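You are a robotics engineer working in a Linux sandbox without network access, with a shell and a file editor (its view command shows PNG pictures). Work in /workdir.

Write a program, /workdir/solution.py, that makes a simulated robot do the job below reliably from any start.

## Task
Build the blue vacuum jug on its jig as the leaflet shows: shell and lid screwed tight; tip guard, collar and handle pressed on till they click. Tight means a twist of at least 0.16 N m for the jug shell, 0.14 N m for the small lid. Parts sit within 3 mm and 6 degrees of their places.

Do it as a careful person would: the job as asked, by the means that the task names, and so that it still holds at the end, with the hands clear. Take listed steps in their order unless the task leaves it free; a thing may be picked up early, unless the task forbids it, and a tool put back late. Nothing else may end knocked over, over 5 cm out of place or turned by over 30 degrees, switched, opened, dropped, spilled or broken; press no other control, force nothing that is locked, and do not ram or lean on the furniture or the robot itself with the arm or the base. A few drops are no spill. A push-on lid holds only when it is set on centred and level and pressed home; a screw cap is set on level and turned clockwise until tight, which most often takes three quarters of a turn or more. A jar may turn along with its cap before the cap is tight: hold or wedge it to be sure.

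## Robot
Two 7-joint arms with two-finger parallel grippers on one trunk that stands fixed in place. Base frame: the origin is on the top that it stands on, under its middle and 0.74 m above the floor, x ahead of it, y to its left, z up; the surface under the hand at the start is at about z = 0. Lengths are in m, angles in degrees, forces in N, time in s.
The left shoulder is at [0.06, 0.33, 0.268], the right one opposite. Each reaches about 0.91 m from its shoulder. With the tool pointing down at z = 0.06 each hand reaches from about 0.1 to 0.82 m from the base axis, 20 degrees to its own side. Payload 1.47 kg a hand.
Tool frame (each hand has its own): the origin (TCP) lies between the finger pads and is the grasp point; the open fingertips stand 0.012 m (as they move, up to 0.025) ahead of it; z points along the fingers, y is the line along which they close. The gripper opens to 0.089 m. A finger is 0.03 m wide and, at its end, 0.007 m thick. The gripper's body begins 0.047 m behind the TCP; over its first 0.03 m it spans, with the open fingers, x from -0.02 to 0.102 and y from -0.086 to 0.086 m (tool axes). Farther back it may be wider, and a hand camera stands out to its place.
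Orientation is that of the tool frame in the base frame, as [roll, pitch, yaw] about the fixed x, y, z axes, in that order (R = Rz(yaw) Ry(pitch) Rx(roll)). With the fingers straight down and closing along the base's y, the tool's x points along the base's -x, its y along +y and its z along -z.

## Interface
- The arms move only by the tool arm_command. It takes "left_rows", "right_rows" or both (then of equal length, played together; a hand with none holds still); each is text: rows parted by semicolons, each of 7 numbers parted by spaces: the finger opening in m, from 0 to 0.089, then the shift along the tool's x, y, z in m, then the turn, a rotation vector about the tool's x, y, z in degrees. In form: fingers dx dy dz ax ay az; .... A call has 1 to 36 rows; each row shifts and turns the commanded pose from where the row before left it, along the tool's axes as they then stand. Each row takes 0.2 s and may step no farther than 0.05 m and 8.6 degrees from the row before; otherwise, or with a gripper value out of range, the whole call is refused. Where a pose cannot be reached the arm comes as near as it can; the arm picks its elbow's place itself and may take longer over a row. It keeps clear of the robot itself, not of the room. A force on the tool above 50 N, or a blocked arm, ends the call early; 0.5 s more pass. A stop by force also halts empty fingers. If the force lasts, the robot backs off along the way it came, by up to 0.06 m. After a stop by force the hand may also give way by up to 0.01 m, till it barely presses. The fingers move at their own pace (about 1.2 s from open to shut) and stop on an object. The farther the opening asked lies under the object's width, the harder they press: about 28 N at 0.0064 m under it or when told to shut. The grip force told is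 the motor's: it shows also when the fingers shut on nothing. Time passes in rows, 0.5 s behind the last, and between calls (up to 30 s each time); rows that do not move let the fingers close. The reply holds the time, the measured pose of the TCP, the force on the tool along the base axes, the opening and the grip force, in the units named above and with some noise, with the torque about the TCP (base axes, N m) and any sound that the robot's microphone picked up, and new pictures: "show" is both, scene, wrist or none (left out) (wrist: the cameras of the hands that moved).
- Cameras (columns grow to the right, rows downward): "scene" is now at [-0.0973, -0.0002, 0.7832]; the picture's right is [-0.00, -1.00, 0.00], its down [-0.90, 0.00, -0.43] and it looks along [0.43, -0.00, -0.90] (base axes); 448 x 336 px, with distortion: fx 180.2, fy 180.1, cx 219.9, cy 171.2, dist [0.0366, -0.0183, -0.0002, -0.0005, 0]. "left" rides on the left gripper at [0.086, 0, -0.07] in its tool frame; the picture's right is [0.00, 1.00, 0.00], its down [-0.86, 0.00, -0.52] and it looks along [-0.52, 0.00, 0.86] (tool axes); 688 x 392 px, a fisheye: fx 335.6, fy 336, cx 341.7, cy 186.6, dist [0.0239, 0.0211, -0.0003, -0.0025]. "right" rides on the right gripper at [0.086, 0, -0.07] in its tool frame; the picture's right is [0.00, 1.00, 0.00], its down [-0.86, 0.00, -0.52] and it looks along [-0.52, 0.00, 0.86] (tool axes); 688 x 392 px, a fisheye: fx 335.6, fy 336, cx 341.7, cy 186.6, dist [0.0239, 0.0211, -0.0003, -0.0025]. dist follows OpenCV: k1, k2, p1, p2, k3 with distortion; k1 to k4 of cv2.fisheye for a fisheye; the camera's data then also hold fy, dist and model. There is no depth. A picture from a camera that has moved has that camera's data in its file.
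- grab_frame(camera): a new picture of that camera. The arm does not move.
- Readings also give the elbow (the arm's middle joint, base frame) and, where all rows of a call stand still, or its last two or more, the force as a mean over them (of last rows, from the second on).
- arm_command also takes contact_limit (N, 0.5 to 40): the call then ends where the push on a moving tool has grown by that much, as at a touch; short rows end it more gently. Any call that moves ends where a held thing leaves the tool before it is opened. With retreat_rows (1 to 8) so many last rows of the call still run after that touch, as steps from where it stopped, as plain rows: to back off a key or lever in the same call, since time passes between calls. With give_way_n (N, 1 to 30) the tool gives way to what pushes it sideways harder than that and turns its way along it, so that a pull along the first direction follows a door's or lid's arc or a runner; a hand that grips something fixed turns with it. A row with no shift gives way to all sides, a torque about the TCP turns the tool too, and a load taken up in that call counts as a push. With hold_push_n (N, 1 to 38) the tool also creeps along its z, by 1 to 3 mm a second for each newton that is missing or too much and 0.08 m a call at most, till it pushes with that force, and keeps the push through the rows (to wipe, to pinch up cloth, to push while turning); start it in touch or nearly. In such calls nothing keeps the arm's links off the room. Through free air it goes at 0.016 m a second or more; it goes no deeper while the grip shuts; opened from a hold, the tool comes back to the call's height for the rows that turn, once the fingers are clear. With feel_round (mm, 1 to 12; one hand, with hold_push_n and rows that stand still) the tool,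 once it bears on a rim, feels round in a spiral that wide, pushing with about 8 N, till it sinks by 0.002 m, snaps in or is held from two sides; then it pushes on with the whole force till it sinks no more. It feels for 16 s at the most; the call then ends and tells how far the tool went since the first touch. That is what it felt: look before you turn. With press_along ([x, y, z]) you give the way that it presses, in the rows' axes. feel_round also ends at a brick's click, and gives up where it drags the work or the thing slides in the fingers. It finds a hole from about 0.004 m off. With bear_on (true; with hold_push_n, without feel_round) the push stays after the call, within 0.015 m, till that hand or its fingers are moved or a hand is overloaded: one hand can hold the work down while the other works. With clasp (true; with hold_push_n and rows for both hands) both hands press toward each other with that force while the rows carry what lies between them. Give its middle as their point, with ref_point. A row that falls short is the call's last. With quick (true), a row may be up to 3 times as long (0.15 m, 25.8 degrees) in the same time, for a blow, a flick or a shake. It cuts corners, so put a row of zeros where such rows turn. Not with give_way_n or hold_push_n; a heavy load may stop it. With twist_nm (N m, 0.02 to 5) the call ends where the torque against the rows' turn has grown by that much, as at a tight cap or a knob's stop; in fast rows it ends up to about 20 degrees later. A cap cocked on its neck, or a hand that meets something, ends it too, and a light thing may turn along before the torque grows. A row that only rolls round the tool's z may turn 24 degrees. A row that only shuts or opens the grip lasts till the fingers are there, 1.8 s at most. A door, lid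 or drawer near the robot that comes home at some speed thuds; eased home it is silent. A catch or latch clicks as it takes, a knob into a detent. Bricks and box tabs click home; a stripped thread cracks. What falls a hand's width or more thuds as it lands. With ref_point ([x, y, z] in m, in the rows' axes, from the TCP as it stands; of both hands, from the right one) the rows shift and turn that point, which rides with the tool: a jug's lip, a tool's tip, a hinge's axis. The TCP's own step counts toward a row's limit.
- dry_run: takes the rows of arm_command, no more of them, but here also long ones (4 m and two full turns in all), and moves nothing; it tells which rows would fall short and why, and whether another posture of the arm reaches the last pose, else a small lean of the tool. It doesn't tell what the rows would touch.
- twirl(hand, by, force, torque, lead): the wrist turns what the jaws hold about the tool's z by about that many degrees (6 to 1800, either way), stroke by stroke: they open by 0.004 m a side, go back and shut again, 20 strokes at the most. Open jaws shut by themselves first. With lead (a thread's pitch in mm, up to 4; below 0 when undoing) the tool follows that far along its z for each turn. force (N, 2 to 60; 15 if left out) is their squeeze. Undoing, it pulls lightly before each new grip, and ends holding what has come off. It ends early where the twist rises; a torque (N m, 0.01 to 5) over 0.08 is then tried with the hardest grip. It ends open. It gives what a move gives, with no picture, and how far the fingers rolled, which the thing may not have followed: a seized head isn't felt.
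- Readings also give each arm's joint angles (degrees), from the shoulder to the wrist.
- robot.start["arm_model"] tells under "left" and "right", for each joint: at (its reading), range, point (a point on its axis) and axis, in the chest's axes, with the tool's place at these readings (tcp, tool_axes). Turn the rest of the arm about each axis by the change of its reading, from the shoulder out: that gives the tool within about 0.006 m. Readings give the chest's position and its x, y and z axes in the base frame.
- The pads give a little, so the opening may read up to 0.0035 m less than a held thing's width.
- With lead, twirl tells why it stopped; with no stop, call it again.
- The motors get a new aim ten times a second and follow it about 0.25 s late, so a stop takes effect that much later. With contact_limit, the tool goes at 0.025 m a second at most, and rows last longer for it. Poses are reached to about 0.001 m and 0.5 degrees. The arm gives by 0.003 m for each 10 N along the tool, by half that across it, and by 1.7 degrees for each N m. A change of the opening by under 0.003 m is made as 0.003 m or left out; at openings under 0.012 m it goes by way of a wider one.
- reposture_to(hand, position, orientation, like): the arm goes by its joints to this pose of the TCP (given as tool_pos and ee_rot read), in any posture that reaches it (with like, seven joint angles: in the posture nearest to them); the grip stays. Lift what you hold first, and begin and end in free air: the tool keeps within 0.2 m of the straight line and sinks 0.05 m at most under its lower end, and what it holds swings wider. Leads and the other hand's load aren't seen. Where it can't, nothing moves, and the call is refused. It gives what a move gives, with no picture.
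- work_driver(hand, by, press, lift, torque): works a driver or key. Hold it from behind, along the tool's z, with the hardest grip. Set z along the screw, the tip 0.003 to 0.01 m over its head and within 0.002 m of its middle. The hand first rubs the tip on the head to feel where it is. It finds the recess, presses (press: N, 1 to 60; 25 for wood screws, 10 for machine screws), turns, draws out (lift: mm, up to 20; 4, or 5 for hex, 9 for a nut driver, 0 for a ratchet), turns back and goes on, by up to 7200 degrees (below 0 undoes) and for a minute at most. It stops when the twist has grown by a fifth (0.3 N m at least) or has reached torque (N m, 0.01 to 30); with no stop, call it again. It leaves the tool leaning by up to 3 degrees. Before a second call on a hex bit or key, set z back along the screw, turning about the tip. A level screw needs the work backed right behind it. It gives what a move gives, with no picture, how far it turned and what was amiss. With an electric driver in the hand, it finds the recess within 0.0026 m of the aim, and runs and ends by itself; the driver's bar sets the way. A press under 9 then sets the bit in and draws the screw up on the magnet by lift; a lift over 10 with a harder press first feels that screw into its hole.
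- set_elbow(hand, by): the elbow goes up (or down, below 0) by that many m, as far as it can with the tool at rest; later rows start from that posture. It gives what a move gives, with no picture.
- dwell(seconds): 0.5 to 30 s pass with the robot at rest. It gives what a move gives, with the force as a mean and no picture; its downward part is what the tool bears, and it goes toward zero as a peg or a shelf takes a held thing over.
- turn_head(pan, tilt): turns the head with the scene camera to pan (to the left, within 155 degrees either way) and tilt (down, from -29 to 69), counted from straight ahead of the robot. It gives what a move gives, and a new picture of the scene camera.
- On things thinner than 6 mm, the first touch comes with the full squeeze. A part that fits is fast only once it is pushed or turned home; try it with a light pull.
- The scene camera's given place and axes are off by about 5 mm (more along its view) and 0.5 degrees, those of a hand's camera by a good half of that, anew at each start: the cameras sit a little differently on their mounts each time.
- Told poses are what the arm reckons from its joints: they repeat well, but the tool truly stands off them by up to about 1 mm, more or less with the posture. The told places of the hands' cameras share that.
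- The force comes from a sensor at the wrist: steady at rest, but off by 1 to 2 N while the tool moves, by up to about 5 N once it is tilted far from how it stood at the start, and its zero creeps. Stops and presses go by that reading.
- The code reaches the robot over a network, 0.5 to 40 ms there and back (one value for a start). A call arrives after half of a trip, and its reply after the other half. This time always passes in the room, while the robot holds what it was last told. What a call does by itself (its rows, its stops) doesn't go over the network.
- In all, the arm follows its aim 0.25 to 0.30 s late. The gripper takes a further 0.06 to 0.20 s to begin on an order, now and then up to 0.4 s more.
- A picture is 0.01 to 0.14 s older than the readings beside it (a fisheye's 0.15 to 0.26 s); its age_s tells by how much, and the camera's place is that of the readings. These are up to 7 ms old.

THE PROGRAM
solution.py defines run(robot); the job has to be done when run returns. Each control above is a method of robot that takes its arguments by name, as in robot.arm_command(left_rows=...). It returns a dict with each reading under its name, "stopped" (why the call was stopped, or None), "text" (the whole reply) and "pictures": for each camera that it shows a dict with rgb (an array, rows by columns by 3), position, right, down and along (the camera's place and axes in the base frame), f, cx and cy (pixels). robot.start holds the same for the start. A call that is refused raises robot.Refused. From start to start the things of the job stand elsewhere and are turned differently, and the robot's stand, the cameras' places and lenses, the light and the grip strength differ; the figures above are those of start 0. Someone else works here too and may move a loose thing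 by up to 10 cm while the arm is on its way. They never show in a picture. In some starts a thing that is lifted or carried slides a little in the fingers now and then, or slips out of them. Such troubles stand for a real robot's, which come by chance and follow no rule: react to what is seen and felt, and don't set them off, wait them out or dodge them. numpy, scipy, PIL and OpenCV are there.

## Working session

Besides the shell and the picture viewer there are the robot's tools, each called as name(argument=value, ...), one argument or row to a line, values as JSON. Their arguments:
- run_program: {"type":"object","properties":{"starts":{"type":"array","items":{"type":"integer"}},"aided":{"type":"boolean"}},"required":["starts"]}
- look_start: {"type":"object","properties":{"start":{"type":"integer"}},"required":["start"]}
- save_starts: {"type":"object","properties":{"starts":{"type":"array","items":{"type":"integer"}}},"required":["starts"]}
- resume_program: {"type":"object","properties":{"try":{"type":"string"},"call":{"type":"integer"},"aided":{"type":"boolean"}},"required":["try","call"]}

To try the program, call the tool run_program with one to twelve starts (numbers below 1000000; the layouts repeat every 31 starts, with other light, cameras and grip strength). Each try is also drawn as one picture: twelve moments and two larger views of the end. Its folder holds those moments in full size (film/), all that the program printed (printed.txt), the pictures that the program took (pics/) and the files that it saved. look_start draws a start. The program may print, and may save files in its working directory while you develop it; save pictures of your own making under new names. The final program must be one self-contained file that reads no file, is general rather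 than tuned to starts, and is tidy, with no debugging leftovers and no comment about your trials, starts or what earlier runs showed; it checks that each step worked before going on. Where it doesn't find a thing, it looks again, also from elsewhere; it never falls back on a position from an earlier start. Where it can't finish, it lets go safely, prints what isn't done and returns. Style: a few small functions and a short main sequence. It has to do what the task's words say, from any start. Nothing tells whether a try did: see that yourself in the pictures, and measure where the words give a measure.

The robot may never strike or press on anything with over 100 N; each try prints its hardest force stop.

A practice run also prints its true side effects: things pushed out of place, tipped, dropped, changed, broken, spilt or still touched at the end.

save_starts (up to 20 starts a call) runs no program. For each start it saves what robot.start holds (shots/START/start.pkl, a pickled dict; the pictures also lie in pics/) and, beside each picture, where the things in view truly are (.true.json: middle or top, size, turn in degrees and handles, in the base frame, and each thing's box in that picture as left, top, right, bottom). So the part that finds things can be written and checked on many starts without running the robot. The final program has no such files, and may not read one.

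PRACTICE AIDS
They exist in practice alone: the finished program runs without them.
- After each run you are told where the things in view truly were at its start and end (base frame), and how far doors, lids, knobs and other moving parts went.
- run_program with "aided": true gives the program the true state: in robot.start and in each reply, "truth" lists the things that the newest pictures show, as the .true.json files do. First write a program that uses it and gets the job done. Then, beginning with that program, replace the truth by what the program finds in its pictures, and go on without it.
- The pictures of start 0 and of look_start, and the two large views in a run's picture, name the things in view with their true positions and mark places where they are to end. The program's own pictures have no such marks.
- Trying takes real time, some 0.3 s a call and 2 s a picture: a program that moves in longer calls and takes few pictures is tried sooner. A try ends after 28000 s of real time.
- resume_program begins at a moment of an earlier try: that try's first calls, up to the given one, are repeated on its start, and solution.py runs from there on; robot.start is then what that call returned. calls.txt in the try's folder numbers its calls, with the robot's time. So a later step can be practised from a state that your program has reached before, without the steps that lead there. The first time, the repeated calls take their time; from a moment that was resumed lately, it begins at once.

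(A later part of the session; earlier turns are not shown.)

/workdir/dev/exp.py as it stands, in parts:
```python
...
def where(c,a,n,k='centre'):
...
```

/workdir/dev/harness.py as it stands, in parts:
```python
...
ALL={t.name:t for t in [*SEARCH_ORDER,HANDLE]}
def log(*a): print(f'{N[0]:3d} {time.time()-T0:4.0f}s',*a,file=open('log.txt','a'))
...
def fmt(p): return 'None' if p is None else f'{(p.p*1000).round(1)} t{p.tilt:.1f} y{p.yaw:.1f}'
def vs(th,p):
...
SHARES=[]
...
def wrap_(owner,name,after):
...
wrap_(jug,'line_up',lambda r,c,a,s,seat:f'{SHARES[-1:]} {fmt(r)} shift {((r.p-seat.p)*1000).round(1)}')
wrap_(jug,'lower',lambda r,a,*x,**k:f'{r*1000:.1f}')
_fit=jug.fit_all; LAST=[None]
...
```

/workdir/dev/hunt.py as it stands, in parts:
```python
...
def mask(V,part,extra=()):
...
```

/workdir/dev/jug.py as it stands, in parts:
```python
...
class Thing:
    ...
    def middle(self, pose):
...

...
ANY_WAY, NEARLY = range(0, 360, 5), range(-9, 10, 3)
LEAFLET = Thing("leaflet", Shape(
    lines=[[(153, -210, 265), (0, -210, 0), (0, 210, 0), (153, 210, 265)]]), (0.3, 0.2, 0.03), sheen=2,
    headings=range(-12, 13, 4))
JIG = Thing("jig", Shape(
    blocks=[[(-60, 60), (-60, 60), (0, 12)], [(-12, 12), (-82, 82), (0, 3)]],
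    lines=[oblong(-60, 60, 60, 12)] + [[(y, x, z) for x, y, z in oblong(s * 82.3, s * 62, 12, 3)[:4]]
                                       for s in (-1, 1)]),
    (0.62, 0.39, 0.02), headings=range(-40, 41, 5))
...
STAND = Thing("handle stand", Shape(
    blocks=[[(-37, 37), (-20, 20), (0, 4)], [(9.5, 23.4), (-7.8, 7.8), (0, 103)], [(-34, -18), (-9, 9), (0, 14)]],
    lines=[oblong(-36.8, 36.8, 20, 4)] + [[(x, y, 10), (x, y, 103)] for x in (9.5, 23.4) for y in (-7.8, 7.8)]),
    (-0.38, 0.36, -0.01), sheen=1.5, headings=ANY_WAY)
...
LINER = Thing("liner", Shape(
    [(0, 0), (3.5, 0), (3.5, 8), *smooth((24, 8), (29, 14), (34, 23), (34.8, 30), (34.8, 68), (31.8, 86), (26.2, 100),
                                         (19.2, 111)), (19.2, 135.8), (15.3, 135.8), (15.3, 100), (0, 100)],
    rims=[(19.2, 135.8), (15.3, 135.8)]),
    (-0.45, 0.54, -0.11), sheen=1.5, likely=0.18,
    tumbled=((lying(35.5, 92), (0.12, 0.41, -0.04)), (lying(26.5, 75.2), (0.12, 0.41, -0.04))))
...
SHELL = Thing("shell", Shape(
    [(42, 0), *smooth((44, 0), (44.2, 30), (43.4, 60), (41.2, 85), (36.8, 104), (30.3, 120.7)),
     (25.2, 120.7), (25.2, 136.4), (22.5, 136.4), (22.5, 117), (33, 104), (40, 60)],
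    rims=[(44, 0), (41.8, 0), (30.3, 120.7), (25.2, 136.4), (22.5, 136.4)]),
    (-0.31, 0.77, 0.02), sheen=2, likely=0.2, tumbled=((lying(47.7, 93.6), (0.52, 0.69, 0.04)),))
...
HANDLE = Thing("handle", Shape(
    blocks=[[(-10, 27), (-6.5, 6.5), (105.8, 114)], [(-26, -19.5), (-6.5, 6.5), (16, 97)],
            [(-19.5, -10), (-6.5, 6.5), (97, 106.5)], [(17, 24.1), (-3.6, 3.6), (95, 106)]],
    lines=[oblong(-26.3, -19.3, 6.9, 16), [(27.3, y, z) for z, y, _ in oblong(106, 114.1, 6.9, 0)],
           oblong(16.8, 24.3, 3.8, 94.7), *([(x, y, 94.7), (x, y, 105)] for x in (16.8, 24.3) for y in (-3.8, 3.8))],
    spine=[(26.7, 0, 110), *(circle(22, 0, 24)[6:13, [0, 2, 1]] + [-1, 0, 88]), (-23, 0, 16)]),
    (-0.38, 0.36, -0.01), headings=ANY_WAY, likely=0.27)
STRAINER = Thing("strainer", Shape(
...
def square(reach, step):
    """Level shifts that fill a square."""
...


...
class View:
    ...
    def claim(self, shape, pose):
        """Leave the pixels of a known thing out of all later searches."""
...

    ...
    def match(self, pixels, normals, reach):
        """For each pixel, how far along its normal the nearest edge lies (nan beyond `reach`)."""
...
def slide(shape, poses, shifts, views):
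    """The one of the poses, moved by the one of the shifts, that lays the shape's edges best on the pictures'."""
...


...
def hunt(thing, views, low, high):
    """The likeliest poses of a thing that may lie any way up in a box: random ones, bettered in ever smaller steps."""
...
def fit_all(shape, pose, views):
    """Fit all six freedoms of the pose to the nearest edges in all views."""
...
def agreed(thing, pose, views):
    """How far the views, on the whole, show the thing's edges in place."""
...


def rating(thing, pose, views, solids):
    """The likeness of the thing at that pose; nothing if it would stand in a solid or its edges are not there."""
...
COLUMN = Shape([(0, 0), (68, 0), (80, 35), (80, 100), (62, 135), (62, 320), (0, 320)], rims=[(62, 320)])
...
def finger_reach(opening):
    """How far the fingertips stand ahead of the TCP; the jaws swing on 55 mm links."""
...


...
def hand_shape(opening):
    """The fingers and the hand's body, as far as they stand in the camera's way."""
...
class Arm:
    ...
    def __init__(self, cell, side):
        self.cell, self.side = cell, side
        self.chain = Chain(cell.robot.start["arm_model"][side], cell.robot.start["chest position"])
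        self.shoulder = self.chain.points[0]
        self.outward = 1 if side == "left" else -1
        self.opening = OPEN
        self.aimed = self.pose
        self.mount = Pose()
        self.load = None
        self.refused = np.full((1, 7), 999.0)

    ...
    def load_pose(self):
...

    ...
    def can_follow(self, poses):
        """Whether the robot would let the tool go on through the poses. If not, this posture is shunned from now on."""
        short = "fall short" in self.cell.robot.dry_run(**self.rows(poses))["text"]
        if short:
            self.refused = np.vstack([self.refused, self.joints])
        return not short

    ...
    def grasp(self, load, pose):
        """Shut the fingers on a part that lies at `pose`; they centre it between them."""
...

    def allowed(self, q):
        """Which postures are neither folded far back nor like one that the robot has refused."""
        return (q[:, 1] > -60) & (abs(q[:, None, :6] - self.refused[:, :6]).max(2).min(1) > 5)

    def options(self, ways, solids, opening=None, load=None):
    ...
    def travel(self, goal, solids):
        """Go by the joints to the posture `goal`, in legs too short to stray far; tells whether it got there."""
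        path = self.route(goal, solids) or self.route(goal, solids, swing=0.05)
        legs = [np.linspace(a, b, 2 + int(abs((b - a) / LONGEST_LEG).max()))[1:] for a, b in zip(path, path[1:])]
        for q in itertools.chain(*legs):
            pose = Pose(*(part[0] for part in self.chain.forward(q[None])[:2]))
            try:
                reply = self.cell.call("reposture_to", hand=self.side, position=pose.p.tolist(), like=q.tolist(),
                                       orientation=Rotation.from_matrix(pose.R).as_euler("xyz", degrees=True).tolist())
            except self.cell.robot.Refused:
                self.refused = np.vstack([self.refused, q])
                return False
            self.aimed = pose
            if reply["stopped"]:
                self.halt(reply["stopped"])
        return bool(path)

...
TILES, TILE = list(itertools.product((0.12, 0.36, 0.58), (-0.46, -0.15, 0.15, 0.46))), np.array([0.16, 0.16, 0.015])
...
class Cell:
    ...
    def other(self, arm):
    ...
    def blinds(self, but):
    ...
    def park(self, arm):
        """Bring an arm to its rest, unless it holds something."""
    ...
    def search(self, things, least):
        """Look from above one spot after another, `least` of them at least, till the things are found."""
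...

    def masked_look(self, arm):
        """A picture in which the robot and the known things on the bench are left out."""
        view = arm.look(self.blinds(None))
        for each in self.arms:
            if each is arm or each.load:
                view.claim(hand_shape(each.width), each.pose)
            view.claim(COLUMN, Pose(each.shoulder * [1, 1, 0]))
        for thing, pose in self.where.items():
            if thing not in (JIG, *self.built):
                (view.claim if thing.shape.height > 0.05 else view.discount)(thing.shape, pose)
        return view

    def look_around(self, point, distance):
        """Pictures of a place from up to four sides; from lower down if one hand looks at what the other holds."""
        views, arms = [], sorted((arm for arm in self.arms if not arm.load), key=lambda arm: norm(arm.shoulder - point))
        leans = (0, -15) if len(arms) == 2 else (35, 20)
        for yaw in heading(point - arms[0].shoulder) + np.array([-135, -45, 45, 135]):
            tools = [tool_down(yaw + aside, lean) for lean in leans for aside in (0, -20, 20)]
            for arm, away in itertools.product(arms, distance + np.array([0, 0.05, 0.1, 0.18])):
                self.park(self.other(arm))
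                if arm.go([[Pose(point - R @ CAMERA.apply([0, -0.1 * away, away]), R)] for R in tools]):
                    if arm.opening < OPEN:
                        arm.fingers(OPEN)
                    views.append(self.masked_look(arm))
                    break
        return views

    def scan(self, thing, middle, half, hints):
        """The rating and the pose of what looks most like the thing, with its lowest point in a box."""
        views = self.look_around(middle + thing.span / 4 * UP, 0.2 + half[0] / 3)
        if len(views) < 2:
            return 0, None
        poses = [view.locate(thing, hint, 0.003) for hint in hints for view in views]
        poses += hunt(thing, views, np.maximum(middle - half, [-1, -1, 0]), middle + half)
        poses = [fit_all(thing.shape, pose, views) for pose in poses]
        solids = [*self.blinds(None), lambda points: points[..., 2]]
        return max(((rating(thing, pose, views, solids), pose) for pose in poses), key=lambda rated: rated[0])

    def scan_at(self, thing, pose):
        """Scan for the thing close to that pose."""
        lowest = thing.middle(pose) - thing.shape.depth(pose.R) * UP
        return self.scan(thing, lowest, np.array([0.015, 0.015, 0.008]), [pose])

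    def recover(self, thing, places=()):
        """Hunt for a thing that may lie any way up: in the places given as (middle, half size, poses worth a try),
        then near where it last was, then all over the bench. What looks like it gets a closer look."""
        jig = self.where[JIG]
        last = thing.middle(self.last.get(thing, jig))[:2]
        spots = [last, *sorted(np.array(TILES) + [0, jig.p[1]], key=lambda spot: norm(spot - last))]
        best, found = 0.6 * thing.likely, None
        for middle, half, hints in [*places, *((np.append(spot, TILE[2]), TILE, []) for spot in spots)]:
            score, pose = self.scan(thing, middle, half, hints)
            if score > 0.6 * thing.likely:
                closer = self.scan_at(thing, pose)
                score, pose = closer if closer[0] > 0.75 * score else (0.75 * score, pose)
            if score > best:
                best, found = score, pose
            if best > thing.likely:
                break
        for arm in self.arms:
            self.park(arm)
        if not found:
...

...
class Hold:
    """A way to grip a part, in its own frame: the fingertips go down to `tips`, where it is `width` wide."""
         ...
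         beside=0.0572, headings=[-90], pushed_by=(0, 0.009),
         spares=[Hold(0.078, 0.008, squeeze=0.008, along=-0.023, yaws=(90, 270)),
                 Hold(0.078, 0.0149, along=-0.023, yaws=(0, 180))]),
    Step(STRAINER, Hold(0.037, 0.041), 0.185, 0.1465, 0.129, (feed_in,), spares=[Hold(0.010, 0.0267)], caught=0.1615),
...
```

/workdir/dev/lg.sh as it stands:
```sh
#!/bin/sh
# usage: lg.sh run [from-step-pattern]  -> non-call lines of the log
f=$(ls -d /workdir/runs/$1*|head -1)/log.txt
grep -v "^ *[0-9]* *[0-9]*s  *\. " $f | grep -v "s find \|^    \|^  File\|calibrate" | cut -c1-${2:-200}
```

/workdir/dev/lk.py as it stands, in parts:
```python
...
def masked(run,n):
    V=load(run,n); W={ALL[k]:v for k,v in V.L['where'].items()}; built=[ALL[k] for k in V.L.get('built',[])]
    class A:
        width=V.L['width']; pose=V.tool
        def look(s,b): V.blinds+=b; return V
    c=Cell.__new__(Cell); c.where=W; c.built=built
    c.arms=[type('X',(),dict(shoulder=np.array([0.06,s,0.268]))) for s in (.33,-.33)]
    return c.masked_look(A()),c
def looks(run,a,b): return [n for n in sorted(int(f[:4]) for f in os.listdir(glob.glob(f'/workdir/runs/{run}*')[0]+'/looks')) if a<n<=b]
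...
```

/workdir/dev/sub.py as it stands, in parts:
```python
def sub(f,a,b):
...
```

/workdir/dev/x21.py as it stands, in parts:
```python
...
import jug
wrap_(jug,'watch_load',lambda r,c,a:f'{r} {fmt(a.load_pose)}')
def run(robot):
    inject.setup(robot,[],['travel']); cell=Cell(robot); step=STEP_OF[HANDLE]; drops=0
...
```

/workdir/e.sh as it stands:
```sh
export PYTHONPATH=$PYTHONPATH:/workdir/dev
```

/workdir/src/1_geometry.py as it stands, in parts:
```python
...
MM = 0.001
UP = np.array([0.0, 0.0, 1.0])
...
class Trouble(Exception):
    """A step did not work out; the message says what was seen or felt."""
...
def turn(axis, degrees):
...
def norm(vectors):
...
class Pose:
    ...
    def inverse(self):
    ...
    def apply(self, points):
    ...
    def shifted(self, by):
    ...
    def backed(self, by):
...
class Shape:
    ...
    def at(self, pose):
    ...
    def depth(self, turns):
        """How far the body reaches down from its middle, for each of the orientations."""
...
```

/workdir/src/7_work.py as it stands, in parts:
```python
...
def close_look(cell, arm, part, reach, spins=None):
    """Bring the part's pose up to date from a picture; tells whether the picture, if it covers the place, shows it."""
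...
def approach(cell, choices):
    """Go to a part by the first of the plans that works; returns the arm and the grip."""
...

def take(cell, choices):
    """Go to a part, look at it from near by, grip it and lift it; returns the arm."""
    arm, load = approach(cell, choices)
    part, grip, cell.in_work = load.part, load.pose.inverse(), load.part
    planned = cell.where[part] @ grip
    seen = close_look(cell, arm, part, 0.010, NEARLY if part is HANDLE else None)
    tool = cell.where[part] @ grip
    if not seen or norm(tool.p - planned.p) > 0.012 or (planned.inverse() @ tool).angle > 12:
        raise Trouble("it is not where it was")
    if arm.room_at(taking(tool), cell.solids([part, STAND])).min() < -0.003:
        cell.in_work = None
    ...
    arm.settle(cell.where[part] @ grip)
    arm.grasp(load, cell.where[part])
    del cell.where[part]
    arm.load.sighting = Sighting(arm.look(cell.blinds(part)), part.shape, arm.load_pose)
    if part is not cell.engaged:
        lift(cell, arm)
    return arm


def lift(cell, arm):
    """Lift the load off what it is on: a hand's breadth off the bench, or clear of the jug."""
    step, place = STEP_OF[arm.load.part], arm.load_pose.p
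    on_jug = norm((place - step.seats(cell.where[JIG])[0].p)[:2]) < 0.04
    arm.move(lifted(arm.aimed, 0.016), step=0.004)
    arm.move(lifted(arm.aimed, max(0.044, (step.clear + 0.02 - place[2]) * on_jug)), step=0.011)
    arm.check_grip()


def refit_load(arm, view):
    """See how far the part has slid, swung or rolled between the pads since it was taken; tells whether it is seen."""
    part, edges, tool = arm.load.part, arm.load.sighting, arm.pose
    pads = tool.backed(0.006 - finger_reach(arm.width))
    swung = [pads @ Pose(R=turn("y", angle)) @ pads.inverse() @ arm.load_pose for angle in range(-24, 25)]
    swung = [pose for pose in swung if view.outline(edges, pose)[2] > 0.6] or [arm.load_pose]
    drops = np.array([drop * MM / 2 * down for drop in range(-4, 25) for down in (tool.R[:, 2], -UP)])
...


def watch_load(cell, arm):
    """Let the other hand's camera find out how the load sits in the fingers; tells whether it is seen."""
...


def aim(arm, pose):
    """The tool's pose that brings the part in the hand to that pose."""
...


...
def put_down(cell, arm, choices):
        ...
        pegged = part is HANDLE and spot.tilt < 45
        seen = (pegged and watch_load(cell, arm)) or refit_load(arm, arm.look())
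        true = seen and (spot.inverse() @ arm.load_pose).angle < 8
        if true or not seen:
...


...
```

```bash
cd /workdir; . ./e.sh; sed -i -E "s/BAR = np.array\(\[\[4.25\], \[[0-9.]+\]\]\)/BAR = np.array([[4.25], [7.55]])/" src/1_geometry.py; cat > /tmp/p.py <<'E'
from sub import sub
sub('2','headings=ANY_WAY, likely=0.27)','headings=ANY_WAY, plain=0.7, likely=0.3)')
sub('6','Hold(0.078, 0.008,','Hold(0.060, 0.008,')
sub('6','Hold(0.078, 0.0149,','Hold(0.060, 0.0149,')
sub('5','''    def masked_look(self, arm):
        """A picture in which the robot and the known things on the bench are left out."""
        view = arm.look(self.blinds(None))
        for each in self.arms:
            if each is arm or each.load:
                view.claim(hand_shape(each.width), each.pose)
            view.claim(COLUMN, Pose(each.shoulder * [1, 1, 0]))
        for thing, pose in self.where.items():
            if thing not in (JIG, *self.built):
                (view.claim if thing.shape.height > 0.05 else view.discount)(thing.shape, pose)
        return view
''','''    def mask(self, view):
        """Leave the arms' columns and the known things on the bench out of a picture."""
        for arm in self.arms:
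            view.claim(COLUMN, Pose(arm.shoulder * [1, 1, 0]))
        for thing, pose in self.where.items():
            if thing not in (JIG, *self.built):
                (view.claim if thing in (LEAFLET, SHELL, LINER, HANDLE) else view.discount)(thing.shape, pose)
        return view
''')
sub('5','''                    views.append(self.masked_look(arm))
''','''                    views.append(arm.look(self.blinds(None)))
                    views[-1].claim(hand_shape(arm.width), arm.pose)
''')
sub('5','''        views = self.look_around(middle + thing.span / 4 * UP, 0.2 + half[0] / 3)
''','''        views = [self.mask(view) for view in self.look_around(middle + thing.span / 4 * UP, 0.2 + half[0] / 3)]
''')
sub('5','(35, 20)','(35, 15, 0)')
sub('5','''    def scan_at(self, thing, pose):
        """Scan for the thing close to that pose."""
        lowest = thing.middle(pose) - thing.shape.depth(pose.R) * UP
        return self.scan(thing, lowest, np.array([0.015, 0.015, 0.008]), [pose])

''','')
sub('5','''                closer = self.scan_at(thing, pose)
''','''                lowest = thing.middle(pose) - thing.shape.depth(pose.R) * UP
                closer = self.scan(thing, lowest, np.array([0.015, 0.015, 0.006]), [pose])
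''')
sub('7','''def refit_load(arm, view):''','''def swings(arm):
    """The frame between the pads, and the poses that the load would have after a swing there."""
    pads = arm.pose.backed(0.006 - finger_reach(arm.width))
    return pads, [pads @ Pose(R=turn("y", angle)) @ pads.inverse() @ arm.load_pose for angle in range(-24, 25)]


def refit_load(arm, view):''')
sub('7','''    pads = tool.backed(0.006 - finger_reach(arm.width))
    swung = [pads @ Pose(R=turn("y", angle)) @ pads.inverse() @ arm.load_pose for angle in range(-24, 25)]
''','''    pads, swung = swings(arm)
''')
s=open('/workdir/src/7_work.py').read()
a=s.index('def watch_load'); b=s.index('def aim(')
s=s[:a]+'''def watch_handle(cell, arm):
    """Held by its side, the handle shows too little of itself to the hand's own camera. So the other hand's finds out
    how it hangs above its stand."""
    stand, views = cell.where[STAND], cell.look_around(arm.load_pose.apply(0.03 * UP), 0.21)
    cell.park(cell.other(arm))
    if len(views) < 2:
        return
    for view in views:
        view.blinds.append(hand_shape(arm.width).at(arm.pose))
    shifts = MM * np.array(list(itertools.product(range(-10, 11), range(-3, 4), range(-10, 11)))) @ arm.pose.R.T
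    pose = fit_all(HANDLE.shape, slide(HANDLE.shape, swings(arm)[1][::2], shifts, views), views)
    seen = fit_all(STAND.shape, slide(STAND.shape, [stand], square(0.008, 0.7 * MM), views), views)
    if min(agreed(HANDLE, pose, views), agreed(STAND, seen, views)) > 0.4:
        top = STAND.shape.height * UP
        arm.load.pose = arm.pose.inverse() @ pose.shifted(stand.apply(top) - seen.apply(top))


'''+s[b:]
open('/workdir/src/7_work.py','w').write(s)
sub('7','''        seen = (pegged and watch_load(cell, arm)) or refit_load(arm, arm.look())
''','''        if pegged:
            watch_handle(cell, arm)
        seen = pegged or refit_load(arm, arm.look())
''')
sub('7','''def take(cell, choices):
    """Go to a part, look at it from near by, grip it and lift it; returns the arm."""
    arm, load = approach(cell, choices)
    part, grip, cell.in_work = load.part, load.pose.inverse(), load.part
    planned = cell.where[part] @ grip
    seen = close_look(cell, arm, part, 0.010, NEARLY if part is HANDLE else None)
    tool = cell.where[part] @ grip
    if not seen or norm(tool.p - planned.p) > 0.012 or (planned.inverse() @ tool).angle > 12:
        raise Trouble("it is not where it was")
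    if arm.room_at''','''def close_in(cell, arm, load):
    """Bring the fingers round the part, look at it once more and grip it."""
    part, grip = load.part, load.pose.inverse()
    tool = cell.where[part] @ grip
    if arm.room_at''')
sub('7','''    arm.grasp(load, cell.where[part])
    del cell.where[part]
''','''    arm.grasp(load, cell.where[part])


def take(cell, choices):
    """Go to a part, look at it from near by, grip it and lift it; returns the arm."""
    arm, load = approach(cell, choices)
    part, posture, cell.in_work = load.part, arm.joints, load.part
    planned = cell.where[part] @ load.pose.inverse()
    seen = close_look(cell, arm, part, 0.010, NEARLY if part is HANDLE else None)
    change = planned.inverse() @ cell.where[part] @ load.pose.inverse()
    if not seen or norm(change.p) > 0.012 or change.angle > 12:
        raise Trouble("it is not where it was")
    try:
        close_in(cell, arm, load)
    except Trouble:
        arm.shun(posture)
        raise
    del cell.where[part]
''')
sub('4','''            self.refused = np.vstack([self.refused, self.joints])
''','''            self.shun(self.joints)
''')
sub('4','''                self.refused = np.vstack([self.refused, q])
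''','''                self.shun(q)
''')
sub('4','''    def allowed(self, q):
        """Which postures are neither folded far back nor like one that the robot has refused."""
        return (q[:, 1] > -60) & (abs(q[:, None, :6] - self.refused[:, :6]).max(2).min(1) > 5)
''','''    def shun(self, posture):
        self.shunned = np.vstack([self.shunned, posture])

    def allowed(self, q):
        """Which postures are neither folded far back nor like one that has not worked."""
        return (q[:, 1] > -60) & (abs(q[:, None, :6] - self.shunned[:, :6]).max(2).min(1) > 5)
''')
sub('4','self.refused = np.full','self.shunned = np.full')
E
python /tmp/p.py; sh build.sh; grep -n "refused\|masked_look" src/*.py dev/harness.py dev/inject.py dev/lk.py dev/st.py
python - <<'E'
from sub import sub
sub('/workdir/dev/lk.py','''    class A:
        width=V.L['width']; pose=V.tool
        def look(s,b): V.blinds+=b; return V
''','')
sub('/workdir/dev/lk.py','''    return c.masked_look(A()),c''','''    V.blinds+=c.blinds(None); V.claim(hand_shape(V.L['width']),V.tool)
    return c.mask(V),c''')
sub('/workdir/dev/x21.py',"wrap_(jug,'watch_load',lambda r,c,a:f'{r} {fmt(a.load_pose)}')\n","")
sub('/workdir/dev/harness.py',"wrap_(jug,'lower',","wrap_(jug,'watch_handle',lambda r,c,a:f'{SHARES} {fmt(a.load_pose)} {vs(HANDLE,a.load_pose)}')\nwrap_(jug,'lower',")
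E
cat > dev/rescan.py <<'E'
"""replay the scans of runs: rescan.py part run..."""
from lk import *
import re
NM={'base cap':'small base cap','tip guard':'tip guard','cushion':'rubber cushion','liner':'glass liner','gasket':'neck gasket','shell':'jug shell','trim ring':'trim ring','collar':'spout collar','strainer':'short strainer','lid':'small lid','handle':'jug handle'}
def rescan(run,a,b,th,middle,half):
    VC=[masked(run,k) for k in looks(run,a,b)]; Vs=[v for v,_ in VC]
    if len(Vs)<2: return None
    poses=[fit_all(th.shape,p,Vs) for p in hunt(th,Vs,np.maximum(middle-half,[-1,-1,0]),middle+half)]
    solids=[*VC[0][1].blinds(None),lambda p:p[...,2]]
    s,p=max(((rating(th,p,Vs,solids),p) for p in poses),key=lambda r:r[0])
    T=next((V.L['truth'][NM[th.name]] for V in Vs if NM[th.name] in V.L['truth']),None)
    return s,p,T,Vs
if __name__=='__main__':
    th=ALL[sys.argv[1]]
    for run in sys.argv[2:]:
        prev=0; k=0
        for l in open(glob.glob(f'/workdir/runs/{run}*')[0]+'/log.txt'):
            if re.match(r' *\d+ +\d+s +\. ',l): continue
            n=int(l.split()[0]) if l.split() and l.split()[0].isdigit() else prev
            m=re.search(rf'scan {th.name} at \[(.*?)\] h0.16 \[(.*?)\]',l)
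            if m and k<int(os.environ.get('K',9)):
                k+=1; mid=np.array(m.group(1).split(),float); mid[2]=0.015
                r=rescan(run,prev,n,th,mid,TILE)
                if r:
                    s,p,T,_=r; c=p.apply([0,0,.0645]) if th is HANDLE else th.middle(p)
                    print(run,n,'was',m.group(2).split(',')[0],'now',round(s,2),f't{p.tilt:.0f}',T and (((c-T['centre'])*1000).round(),T['tilt']),flush=True)
            prev=n
E
python dev/rescan.py handle 078_start322 & K=7 python dev/rescan.py handle 078_start320 077_start320 > /tmp/o2; wait; cat /tmp/o2
```

```text
dev/lk.py:31:    return c.masked_look(A()),c
078_start322 137 was 0.48 now 0.49 t89 (array([ 2.,  1., -1.]), 90)
078_start322 219 was 0.14 now 0.42 t26 (array([ 1.,  0., -0.]), 25)
078_start322 233 was 0.0 now 0 t78 (array([-131.,  222.,  -62.]), 25)
078_start322 249 was 0.07 now 0.16 t27 (array([-0.,  2.,  1.]), 25)
078_start322 263 was 0.07 now 0.08 t86 (array([-121., -369.,  -46.]), 25)
078_start322 276 was 0.13 now 0.12 t71 (array([ 284., -265.,  -60.]), 25)
078_start322 293 was 0.0 now 0.0 t73 (array([-386.,   98.,   15.]), 25)
078_start322 313 was 0.0 now 0.14 t120 (array([-170.,  272.,  -35.]), 25)
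078_start320 123 was 0.5 now 0.47 t90 (array([ 2.,  1., -1.]), 90)
078_start320 242 was 0.49 now 0.44 t89 (array([ 1., -0., -0.]), 90)
078_start320 324 was 0.45 now 0.47 t90 (array([-1.,  0., -0.]), 90)
078_start320 360 was 0.47 now 0.47 t89 (array([-1., -1., -1.]), 90)
078_start320 444 was 0.43 now 0.44 t89 (array([-0., -1.,  0.]), 90)
078_start320 487 was 0.44 now 0.4 t90 (array([-0., -1.,  1.]), 90)
078_start320 557 was 0.29 now 0.19 t90 (array([-15.,  -9.,   1.]), 90)
077_start320 501 was 0.0 now 0.0 t82 (array([215., -75.,  22.]), 90)
077_start320 516 was 0.0 now 0.0 t90 (array([211., -64.,  23.]), 90)
077_start320 532 was 0.32 now 0.34 t90 (array([ 1., -1.,  2.]), 90)
077_start320 607 was 0.28 now 0.42 t95 (array([2., 0., 1.]), 95)
077_start320 660 was 0.4 now 0.53 t90 (array([1., 0., 1.]), 90)
077_start320 990 was 0.58 now 0.53 t89 (array([-2.,  0., -0.]), 90)
```

run_program(
  starts=[320,321,322,323,324,325],
  aided=true,
)

```text
start 320: the program ran to its end; ended at 377 s after 215 calls; force stops 0; side effects: none; picture: runs/079_start320/film.png
truly, at the start (base frame, m): small base cap middle [0.238, 0.295, 0.01], turned 16.0 degrees; rubber cushion middle [0.393, 0.15, 0.006], turned 26.0 degrees; glass liner middle [0.372, 0.257, 0.068], turned -63.0 degrees; neck gasket middle [0.5, 0.351, 0.006], turned -120.0 degrees; trim ring middle [0.321, -0.223, 0.002], turned 0.0 degrees; short strainer middle [0.067, -0.079, 0.021], turned -146.0 degrees; tip guard middle [0.379, 0.051, 0.006], turned -2.0 degrees; jug shell middle [0.244, 0.475, 0.043], turned 68.0 degrees; spout collar middle [0.375, -0.051, 0.018], turned -170.0 degrees; jug handle middle [0.415, -0.201, 0.064], turned 90.0 degrees; small lid middle [0.256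, -0.118, 0.016], turned 135.0 degrees; leaflet middle [0.58, 0.054, 0.133], turned -91.0 degrees
truly, at the end (base frame, m): small base cap middle [0.238, 0.295, 0.01], turned 16.0 degrees; rubber cushion middle [0.393, 0.15, 0.006], turned 26.0 degrees; glass liner middle [0.372, 0.257, 0.068], turned -63.0 degrees; neck gasket middle [0.5, 0.351, 0.006], turned -120.0 degrees; trim ring middle [0.321, -0.223, 0.002], turned 1.0 degrees; short strainer middle [0.067, -0.079, 0.021], turned -146.0 degrees; tip guard middle [0.379, 0.051, 0.006], turned -2.0 degrees; jug shell middle [0.244, 0.475, 0.043], turned 68.0 degrees; spout collar middle [0.375, -0.051, 0.018], turned -170.0 degrees; jug handle middle [0.417, -0.201, 0.065], turned 90.0 degrees; small lid middle [0.256, -0.118, 0.016], turned 135.0 degrees; leaflet middle [0.58, 0.054, 0.133], turned -91.0 degrees
the left hand did not get there (stopped in row 4 (left hand): the held thing left the tool; the commanded pose is now the measured one)
moving the handle to a free place
the right hand did not get there (it fell short)
the right hand did not get there (it fell short)
the right hand did not get there (it fell short)
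the right hand did not get there (it fell short)
the right hand did not get there (it fell short)
the right hand did not get there (it fell short)
the right hand did not get there (it fell short)
the right hand did not get there (it fell short)
the right hand did not get there (it fell short)
the right hand did not get there (it fell short)
the right hand did not get there (it fell short)
the right hand did not get there (it fell short)
the right hand did not get there (it fell short)
the right hand did not get there (it fell short)

start 321: the program ran to its end; ended at 1144 s after 584 calls; force stops 0; side effects: none; picture: runs/079_start321/film.png
truly, at the start (base frame, m): small base cap middle [0.073, 0.159, 0.01], turned 158.0 degrees; rubber cushion middle [0.235, 0.263, 0.006], turned 147.0 degrees; glass liner middle [0.245, 0.494, 0.068], turned -90.0 degrees; neck gasket middle [0.276, 0.163, 0.006], turned -11.0 degrees; trim ring middle [0.323, -0.208, 0.002], turned -167.0 degrees; short strainer middle [0.417, -0.112, 0.021], turned -41.0 degrees; tip guard middle [0.135, -0.05, 0.006], turned 96.0 degrees; jug shell middle [0.419, 0.103, 0.043], turned 5.0 degrees; spout collar middle [0.224, -0.32, 0.018], turned -86.0 degrees; jug handle middle [0.415, -0.251, 0.064], turned 90.0 degrees; small lid middle [0.407, -0.384, 0.016], turned -35.0 degrees; leaflet middle [0.581, -0.052, 0.133], turned -88.0 degrees
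truly, at the end (base frame, m): small base cap middle [0.073, 0.159, 0.01], turned 158.0 degrees; rubber cushion middle [0.235, 0.263, 0.006], turned 147.0 degrees; glass liner middle [0.245, 0.494, 0.068], turned -90.0 degrees; neck gasket middle [0.276, 0.163, 0.006], turned -11.0 degrees; trim ring middle [0.323, -0.208, 0.002], turned -167.0 degrees; short strainer middle [0.417, -0.112, 0.021], turned -41.0 degrees; tip guard middle [0.135, -0.05, 0.006], turned 96.0 degrees; jug shell middle [0.419, 0.103, 0.043], turned 5.0 degrees; spout collar middle [0.224, -0.32, 0.018], turned -86.0 degrees; jug handle middle [0.678, -0.599, -0.017], turned -180.0 degrees; small lid middle [0.407, -0.384, 0.016], turned -35.0 degrees
taken 0
injected travel
drawing the handle into the open
drawing the handle into the open
drawing the handle into the open
drawing the handle into the open
drawing the handle into the open
drawing the handle into the open
drawing the handle into the open
drawing the handle into the open
drawing the handle into the open
drawing the handle into the open
drawing the handle into the open
drawing the handle into the open
no arm can reach it
no arm can reach it
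no arm can reach it

start 322: the program ran to its end; ended at 570 s after 317 calls; force stops 0; side effects: none; picture: runs/079_start322/film.png
truly, at the start (base frame, m): small base cap middle [0.104, 0.165, 0.01], turned -27.0 degrees; rubber cushion middle [0.294, 0.458, 0.006], turned -148.0 degrees; glass liner middle [0.416, 0.199, 0.068], turned -130.0 degrees; neck gasket middle [0.196, 0.376, 0.006], turned -170.0 degrees; trim ring middle [0.284, 0.0, 0.002], turned -46.0 degrees; short strainer middle [0.252, -0.15, 0.021], turned 88.0 degrees; tip guard middle [0.235, 0.541, 0.006], turned -62.0 degrees; jug shell middle [0.417, 0.339, 0.043], turned -31.0 degrees; spout collar middle [0.388, 0.056, 0.018], turned 176.0 degrees; jug handle middle [0.415, -0.101, 0.064], turned 90.0 degrees; small lid middle [0.408, -0.199, 0.016], turned -133.0 degrees; leaflet middle [0.584, 0.16, 0.133], turned -90.0 degrees
truly, at the end (base frame, m): small base cap middle [0.104, 0.165, 0.01], turned -27.0 degrees; rubber cushion middle [0.294, 0.458, 0.006], turned -148.0 degrees; glass liner middle [0.411, 0.162, 0.034], turned 170.0 degrees; neck gasket middle [0.196, 0.376, 0.006], turned -170.0 degrees; trim ring middle [0.284, 0.0, 0.002], turned -46.0 degrees; short strainer middle [0.252, -0.15, 0.021], turned 88.0 degrees; tip guard middle [0.235, 0.541, 0.006], turned -62.0 degrees; jug shell middle [0.417, 0.339, 0.043], turned -31.0 degrees; spout collar middle [0.383, 0.055, 0.018], turned 176.0 degrees; jug handle middle [0.422, 0.045, 0.008], turned -152.0 degrees; small lid middle [0.408, -0.199, 0.016], turned -133.0 degrees; leaflet middle [0.584, 0.16, 0.133], turned -90.0 degrees
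taken 0
injected travel
moving the handle to a free place
taken 1
injected lift
taken 2
injected travel
no arm can reach it
no arm can reach it
no arm can reach it
no arm can reach it
no arm can reach it
no arm can reach it
no arm can reach it
no arm can reach it
no arm can reach it
no arm can reach it
no arm can reach it
no arm can reach it

start 323: the program ran to its end; ended at 688 s after 374 calls; force stops 0; side effects: none; picture: runs/079_start323/film.png
truly, at the start (base frame, m): small base cap middle [0.219, 0.377, 0.01], turned -154.0 degrees; rubber cushion middle [0.374, -0.073, 0.006], turned 129.0 degrees; glass liner middle [0.405, 0.28, 0.072], turned -90.0 degrees; neck gasket middle [0.345, 0.382, 0.006], turned 75.0 degrees; trim ring middle [0.128, 0.052, 0.002], turned 159.0 degrees; short strainer middle [0.416, -0.374, 0.021], turned 96.0 degrees; tip guard middle [0.485, 0.292, 0.006], turned -15.0 degrees; jug shell middle [0.396, 0.129, 0.043], turned -13.0 degrees; spout collar middle [0.287, -0.137, 0.018], turned 1.0 degrees; jug handle middle [0.415, -0.251, 0.064], turned 90.0 degrees; small lid middle [0.229, -0.301, 0.016], turned 43.0 degrees; leaflet middle [0.584, 0.01, 0.133], turned -90.0 degrees
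truly, at the end (base frame, m): small base cap middle [0.219, 0.377, 0.01], turned -154.0 degrees; rubber cushion middle [0.374, -0.073, 0.006], turned 129.0 degrees; glass liner middle [0.405, 0.28, 0.072], turned -90.0 degrees; neck gasket middle [0.345, 0.382, 0.006], turned 75.0 degrees; trim ring middle [0.128, 0.052, 0.002], turned 159.0 degrees; short strainer middle [0.416, -0.374, 0.021], turned 96.0 degrees; tip guard middle [0.485, 0.292, 0.006], turned -15.0 degrees; jug shell middle [0.396, 0.129, 0.043], turned -13.0 degrees; spout collar middle [0.287, -0.137, 0.018], turned 1.0 degrees; jug handle middle [0.494, -0.256, 0.008], turned 119.0 degrees; small lid middle [0.229, -0.301, 0.016], turned 43.0 degrees
taken 0
injected travel
no arm can reach it
no arm can reach it
no arm can reach it
no arm can reach it
no arm can reach it
no arm can reach it
no arm can reach it
no arm can reach it
no arm can reach it
no arm can reach it
no arm can reach it
no arm can reach it
no arm can reach it
no arm can reach it
no arm can reach it

start 324: the program ran to its end; ended at 584 s after 358 calls; force stops 15, the hardest at 60 N; side effects: none; picture: runs/079_start324/film.png
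truly, at the start (base frame, m): small base cap middle [0.325, 0.287, 0.01], turned -95.0 degrees; rubber cushion middle [0.165, 0.473, 0.006], turned 32.0 degrees; glass liner middle [0.414, 0.488, 0.068], turned -117.0 degrees; neck gasket middle [0.291, 0.561, 0.006], turned 89.0 degrees; trim ring middle [0.347, -0.375, 0.002], turned 138.0 degrees; short strainer middle [0.168, 0.203, 0.021], turned -24.0 degrees; tip guard middle [0.442, 0.233, 0.006], turned -170.0 degrees; jug shell middle [0.418, 0.104, 0.043], turned 28.0 degrees; spout collar middle [0.303, -0.059, 0.018], turned -126.0 degrees; jug handle middle [0.415, -0.151, 0.064], turned 90.0 degrees; small lid middle [0.12, -0.205, 0.016], turned 28.0 degrees; leaflet middle [0.584, 0.11, 0.133], turned -90.0 degrees
truly, at the end (base frame, m): small base cap middle [0.325, 0.287, 0.01], turned -95.0 degrees; rubber cushion middle [0.165, 0.473, 0.006], turned 32.0 degrees; glass liner middle [0.414, 0.488, 0.068], turned -117.0 degrees; trim ring middle [0.347, -0.375, 0.002], turned 138.0 degrees; short strainer middle [0.168, 0.203, 0.021], turned -24.0 degrees; jug shell middle [0.418, 0.104, 0.043], turned 28.0 degrees; spout collar middle [0.303, -0.059, 0.018], turned -126.0 degrees; jug handle middle [0.41, -0.274, 0.008], turned 89.0 degrees; small lid middle [0.12, -0.205, 0.016], turned 28.0 degrees; leaflet middle [0.584, 0.11, 0.133], turned -90.0 degrees
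it at 50 N (the readings are from after the stop); the commanded pose is now the measured one)
the left hand did not get there (stopped (left hand): the force on the tool passed its limit at 50 N (the readings are from after the stop); the commanded pose is now the measured one)
the left hand did not get there (stopped (left hand): the force on the tool passed its limit at 50 N (the readings are from after the stop); the commanded pose is now the measured one)
the left hand did not get there (stopped (left hand): the force on the tool passed its limit at 50 N (the readings are from after the stop); the commanded pose is now the measured one)
the left hand did not get there (stopped (left hand): the force on the tool passed its limit at 50 N (the readings are from after the stop); the commanded pose is now the measured one)
the left hand did not get there (stopped (left hand): the force on the tool passed its limit at 50 N (the readings are from after the stop); the commanded pose is now the measured one)
the left hand did not get there (stopped (left hand): the force on the tool passed its limit at 50 N (the readings are from after the stop); the commanded pose is now the measured one)
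the left hand did not get there (stopped (left hand): the force on the tool passed its limit at 50 N (the readings are from after the stop); the commanded pose is now the measured one)
the left hand did not get there (stopped (left hand): the force on the tool passed its limit at 50 N (the readings are from after the stop); the commanded pose is now the measured one)
the left hand did not get there (stopped (left hand): the force on the tool passed its limit at 50 N (the readings are from after the stop); the commanded pose is now the measured one)
the left hand did not get there (stopped (left hand): the force on the tool passed its limit at 50 N (the readings are from after the stop); the commanded pose is now the measured one)
the left hand did not get there (stopped (left hand): the force on the tool passed its limit at 50 N (the readings are from after the stop); the commanded pose is now the measured one)
the left hand did not get there (stopped (left hand): the force on the tool passed its limit at 50 N (the readings are from after the stop); the commanded pose is now the measured one)
the left hand did not get there (stopped (left hand): the force on the tool passed its limit at 50 N (the readings are from after the stop); the commanded pose is now the measured one)

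start 325: the program ran to its end; ended at 1184 s after 611 calls; force stops 0; side effects: none; picture: runs/079_start325/film.png
truly, at the start (base frame, m): small base cap middle [0.219, 0.322, 0.01], turned -1.0 degrees; rubber cushion middle [0.29, 0.221, 0.006], turned -66.0 degrees; glass liner middle [0.04, 0.176, 0.068], turned -148.0 degrees; neck gasket middle [0.485, 0.433, 0.006], turned -70.0 degrees; trim ring middle [0.426, -0.266, 0.002], turned -31.0 degrees; short strainer middle [0.142, -0.136, 0.021], turned -102.0 degrees; tip guard middle [0.102, 0.099, 0.006], turned -83.0 degrees; jug shell middle [0.362, 0.12, 0.043], turned 150.0 degrees; spout collar middle [0.299, -0.071, 0.018], turned 76.0 degrees; jug handle middle [0.365, -0.201, 0.064], turned 90.0 degrees; small lid middle [0.397, -0.371, 0.016], turned -5.0 degrees; leaflet middle [0.534, 0.06, 0.133], turned -90.0 degrees
truly, at the end (base frame, m): small base cap middle [0.219, 0.322, 0.01], turned -1.0 degrees; rubber cushion middle [0.29, 0.221, 0.006], turned -66.0 degrees; glass liner middle [0.04, 0.176, 0.068], turned -148.0 degrees; neck gasket middle [0.485, 0.433, 0.006], turned -70.0 degrees; trim ring middle [0.433, -0.262, 0.002], turned -30.0 degrees; short strainer middle [0.142, -0.136, 0.021], turned -102.0 degrees; tip guard middle [0.102, 0.099, 0.006], turned -83.0 degrees; jug shell middle [0.362, 0.12, 0.043], turned 150.0 degrees; spout collar middle [0.299, -0.071, 0.018], turned 76.0 degrees; jug handle middle [0.364, -0.195, 0.067], turned 90.0 degrees; small lid middle [0.397, -0.371, 0.016], turned -5.0 degrees
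taken 0
injected travel
moving the handle to a free place
taken 1
injected lift
the handle is not found
no arm can reach it
no arm can reach it
no arm can reach it
no arm can reach it
no arm can reach it
no arm can reach it
no arm can reach it
no arm can reach it
no arm can reach it
no arm can reach it
no arm can reach it
no arm can reach it
```

```bash
cd /workdir; . ./e.sh; for s in 320 324; do echo "=== $s"; sh dev/lg.sh 079_start$s 165 | sed -n '/take handle/,$p' | grep -v '\[0.0, 0.0, 0.0, 0.0\]' | awk '!(/PRINT/ && seen[$4$5$6$7$8$9$10$11$12$13$14]++>1)' | head -44; done
```

```text
=== 320
 88  262s take handle left lean 0 rest 0 0 cost 0.0 [ 56.  34.   0.  76.  -0.  70. -35.]
 92  269s close_look handle [0.12, 0.89] [ 412.9 -201.4    0. ] t0.0 y89.7 | err [-2.1 -0.4  0.5] truth t0 y90.0
 97  275s close_look handle [0.69, 0.86] [ 412.6 -201.7    0. ] t0.0 y89.7 | err [-2.4 -0.7  0.5] truth t0 y90.0
104  284s PRINT the left hand did not get there (stopped in row 4 (left hand): the held thing left the tool; the commanded pose is now the measured one)
121  309s scan handle at [ 0.41 -0.2   0.02] h0.16 [0.46, 0.46, 0.34, 0.0] [ 358.9 -185.4   13.1] t93.0 y31.5 | err [ 0.5 -0.3 -0.3] truth t93 y32.0
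134  337s scan handle at [ 0.39 -0.23  0.  ] h0.015 [0.47, 0.47, 0.47, 0.47] [ 359.5 -185.1   13.4] t93.1 y31.3 | err [ 1.  -0.1 -0. ] truth t93 y32.0
136  342s recover handle [ 359.5 -185.1   12.8] t93.1 y31.3
136  343s PRINT moving the handle to a free place
136  343s take handle right lean 45 rest 0 0 cost 8.7 [ -44.   22.   30.  129.   24.   70. -149.]
141  350s close_look handle [0.6, 0.77] [ 359.9 -186.    12.8] t93.1 y31.6 | err [ 1.7 -0.8 -0.6] truth t93 y32.0
145  355s close_look handle [0.38, 0.66] [ 359.6 -184.2   12.8] t93.1 y31.6 | err [ 1.4  0.9 -0.6] truth t93 y32.0
171  399s watch_handle [0.46, 0.65, 0.51, 0.77, 0.86, 0.85] [ 405.3 -205.1   61.2] t2.5 y90.6 | err [-4.  -1.3  0.6] truth t0 y90.0
175  409s lower 9.5
178  416s lower 8.0
181  423s lower 0.7
184  426s restage handle True [ 412.6 -201.7    0. ] t0.0 y89.7
187  433s PRINT the right hand did not get there (it fell short)
189  435s PRINT the right hand did not get there (it fell short)
213  452s END
=== 324
 87  266s take handle left lean 0 rest 0 0 cost 0.0 [ 53.  25.   0.  90.   0.  65. -38.]
 91  272s close_look handle [0.34, 0.89] [ 414.5 -152.5    0. ] t0.0 y90.1 | err [-0.5 -1.5  0.5] truth t0 y90.0
 95  277s close_look handle [0.89, 0.91] [ 414.7 -152.1    0. ] t0.0 y90.1 | err [-0.3 -1.1  0.5] truth t0 y90.0
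100  284s TAKEN from stand 0
103  289s DROP handle travel [ 0.414 -0.223  0.11 ] 0.023
103  289s PRINT injected travel
123  318s scan handle at [ 0.41 -0.22  0.02] h0.16 [0.52, 0.27, 0.0, 0.0] [ 408.7 -331.8  -23.7] t62.4 y87.8 | err [ 0.3 -0.6 -1.8] truth t62 y89.0
136  343s scan handle at [ 0.41 -0.28 -0.  ] h0.015 [0.52, 0.52, 0.52, 0.52] [ 409.6 -330.8  -23.7] t62.4 y87.9 | err [ 1.1  0.3 -1.8] truth t62 y89.0
138  348s recover handle [ 409.6 -330.8  -22.4] t62.4 y87.9
138  349s take handle left lean 0 rest 0 0 cost 0.0 [  43.   32.    0.  118.  113.   46. -149.]
144  356s close_look handle [0.25, 0.96] [ 409.3 -332.5  -22.4] t62.4 y88.5 | err [ 0.1 -1.3 -0.5] truth t62 y89.0
147  358s PRINT the left hand did not get there (stopped in row 1 (left hand): the force on the tool passed its limit at 60 N (the readings are from after the stop);
164  381s scan handle at [ 0.41 -0.28  0.02] h0.16 [0.5, 0.0, 0.0, 0.0] [ 409.7 -331.3  -23.9] t62.2 y87.1 | err [ 1.1 -0.2 -1.8] truth t62 y89.0
177  404s scan handle at [ 0.41 -0.28 -0.  ] h0.015 [0.51, 0.51, 0.51, 0.51] [ 409.5 -330.9  -23.7] t62.3 y87.7 | err [ 1.   0.2 -1.7] truth t62 y89.0
179  409s recover handle [ 409.5 -330.9  -22.5] t62.3 y87.7
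179  409s take handle right lean 0 rest 0 0 cost 0.0 [ 47.  38.   0. 106. -36.  91. 158.]
187  420s PRINT the left hand did not get there (stopped (left hand): the force on the tool passed its limit at 50 N (the readings are from after the stop); the comm
193  426s take handle left lean 0 rest 0 0 cost 0.0 [  16.   37.   30.  117.  107.   32. -155.]
200  434s PRINT the left hand did not get there (stopped (left hand): the force on the tool passed its limit at 50 N (the readings are from after the stop); the comm
206  441s take handle left lean 0 rest 0 0 cost 0.0 [  16.   37.   30.  117.  107.   32. -155.]
219  455s take handle left lean 0 rest 0 0 cost 0.0 [  16.   37.   30.  117.  107.   32. -155.]
232  468s take handle left lean 0 rest 0 0 cost 0.0 [  16.   37.   30.  117.  107.   32. -155.]
245  481s take handle left lean 0 rest 0 0 cost 0.0 [  16.   37.   30.  117.  107.   32. -155.]
258  494s take handle left lean 0 rest 0 0 cost 0.0 [  16.   37.   30.  117.  107.   32. -155.]
271  508s take handle left lean 0 rest 0 0 cost 0.0 [  16.   37.   30.  117.  107.   32. -155.]
284  522s take handle left lean 0 rest 0 0 cost 0.0 [  16.   37.   30.  117.  107.   32. -155.]
297  535s take handle left lean 0 rest 0 0 cost 0.0 [  16.   37.   30.  117.  107.   32. -155.]
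310  549s take handle left lean 0 rest 0 0 cost 0.0 [  16.   37.   30.  117.  107.   32. -155.]
323  564s take handle left lean 0 rest 0 0 cost 0.0 [  16.   37.   30.  117.  107.   32. -155.]
336  579s take handle left lean 0 rest 0 0 cost 0.0 [  16.   37.   30.  117.  107.   32. -155.]
349  593s take handle left lean 0 rest 0 0 cost 0.0 [  16.   37.   30.  117.  107.   32. -155.]
356  601s END
```

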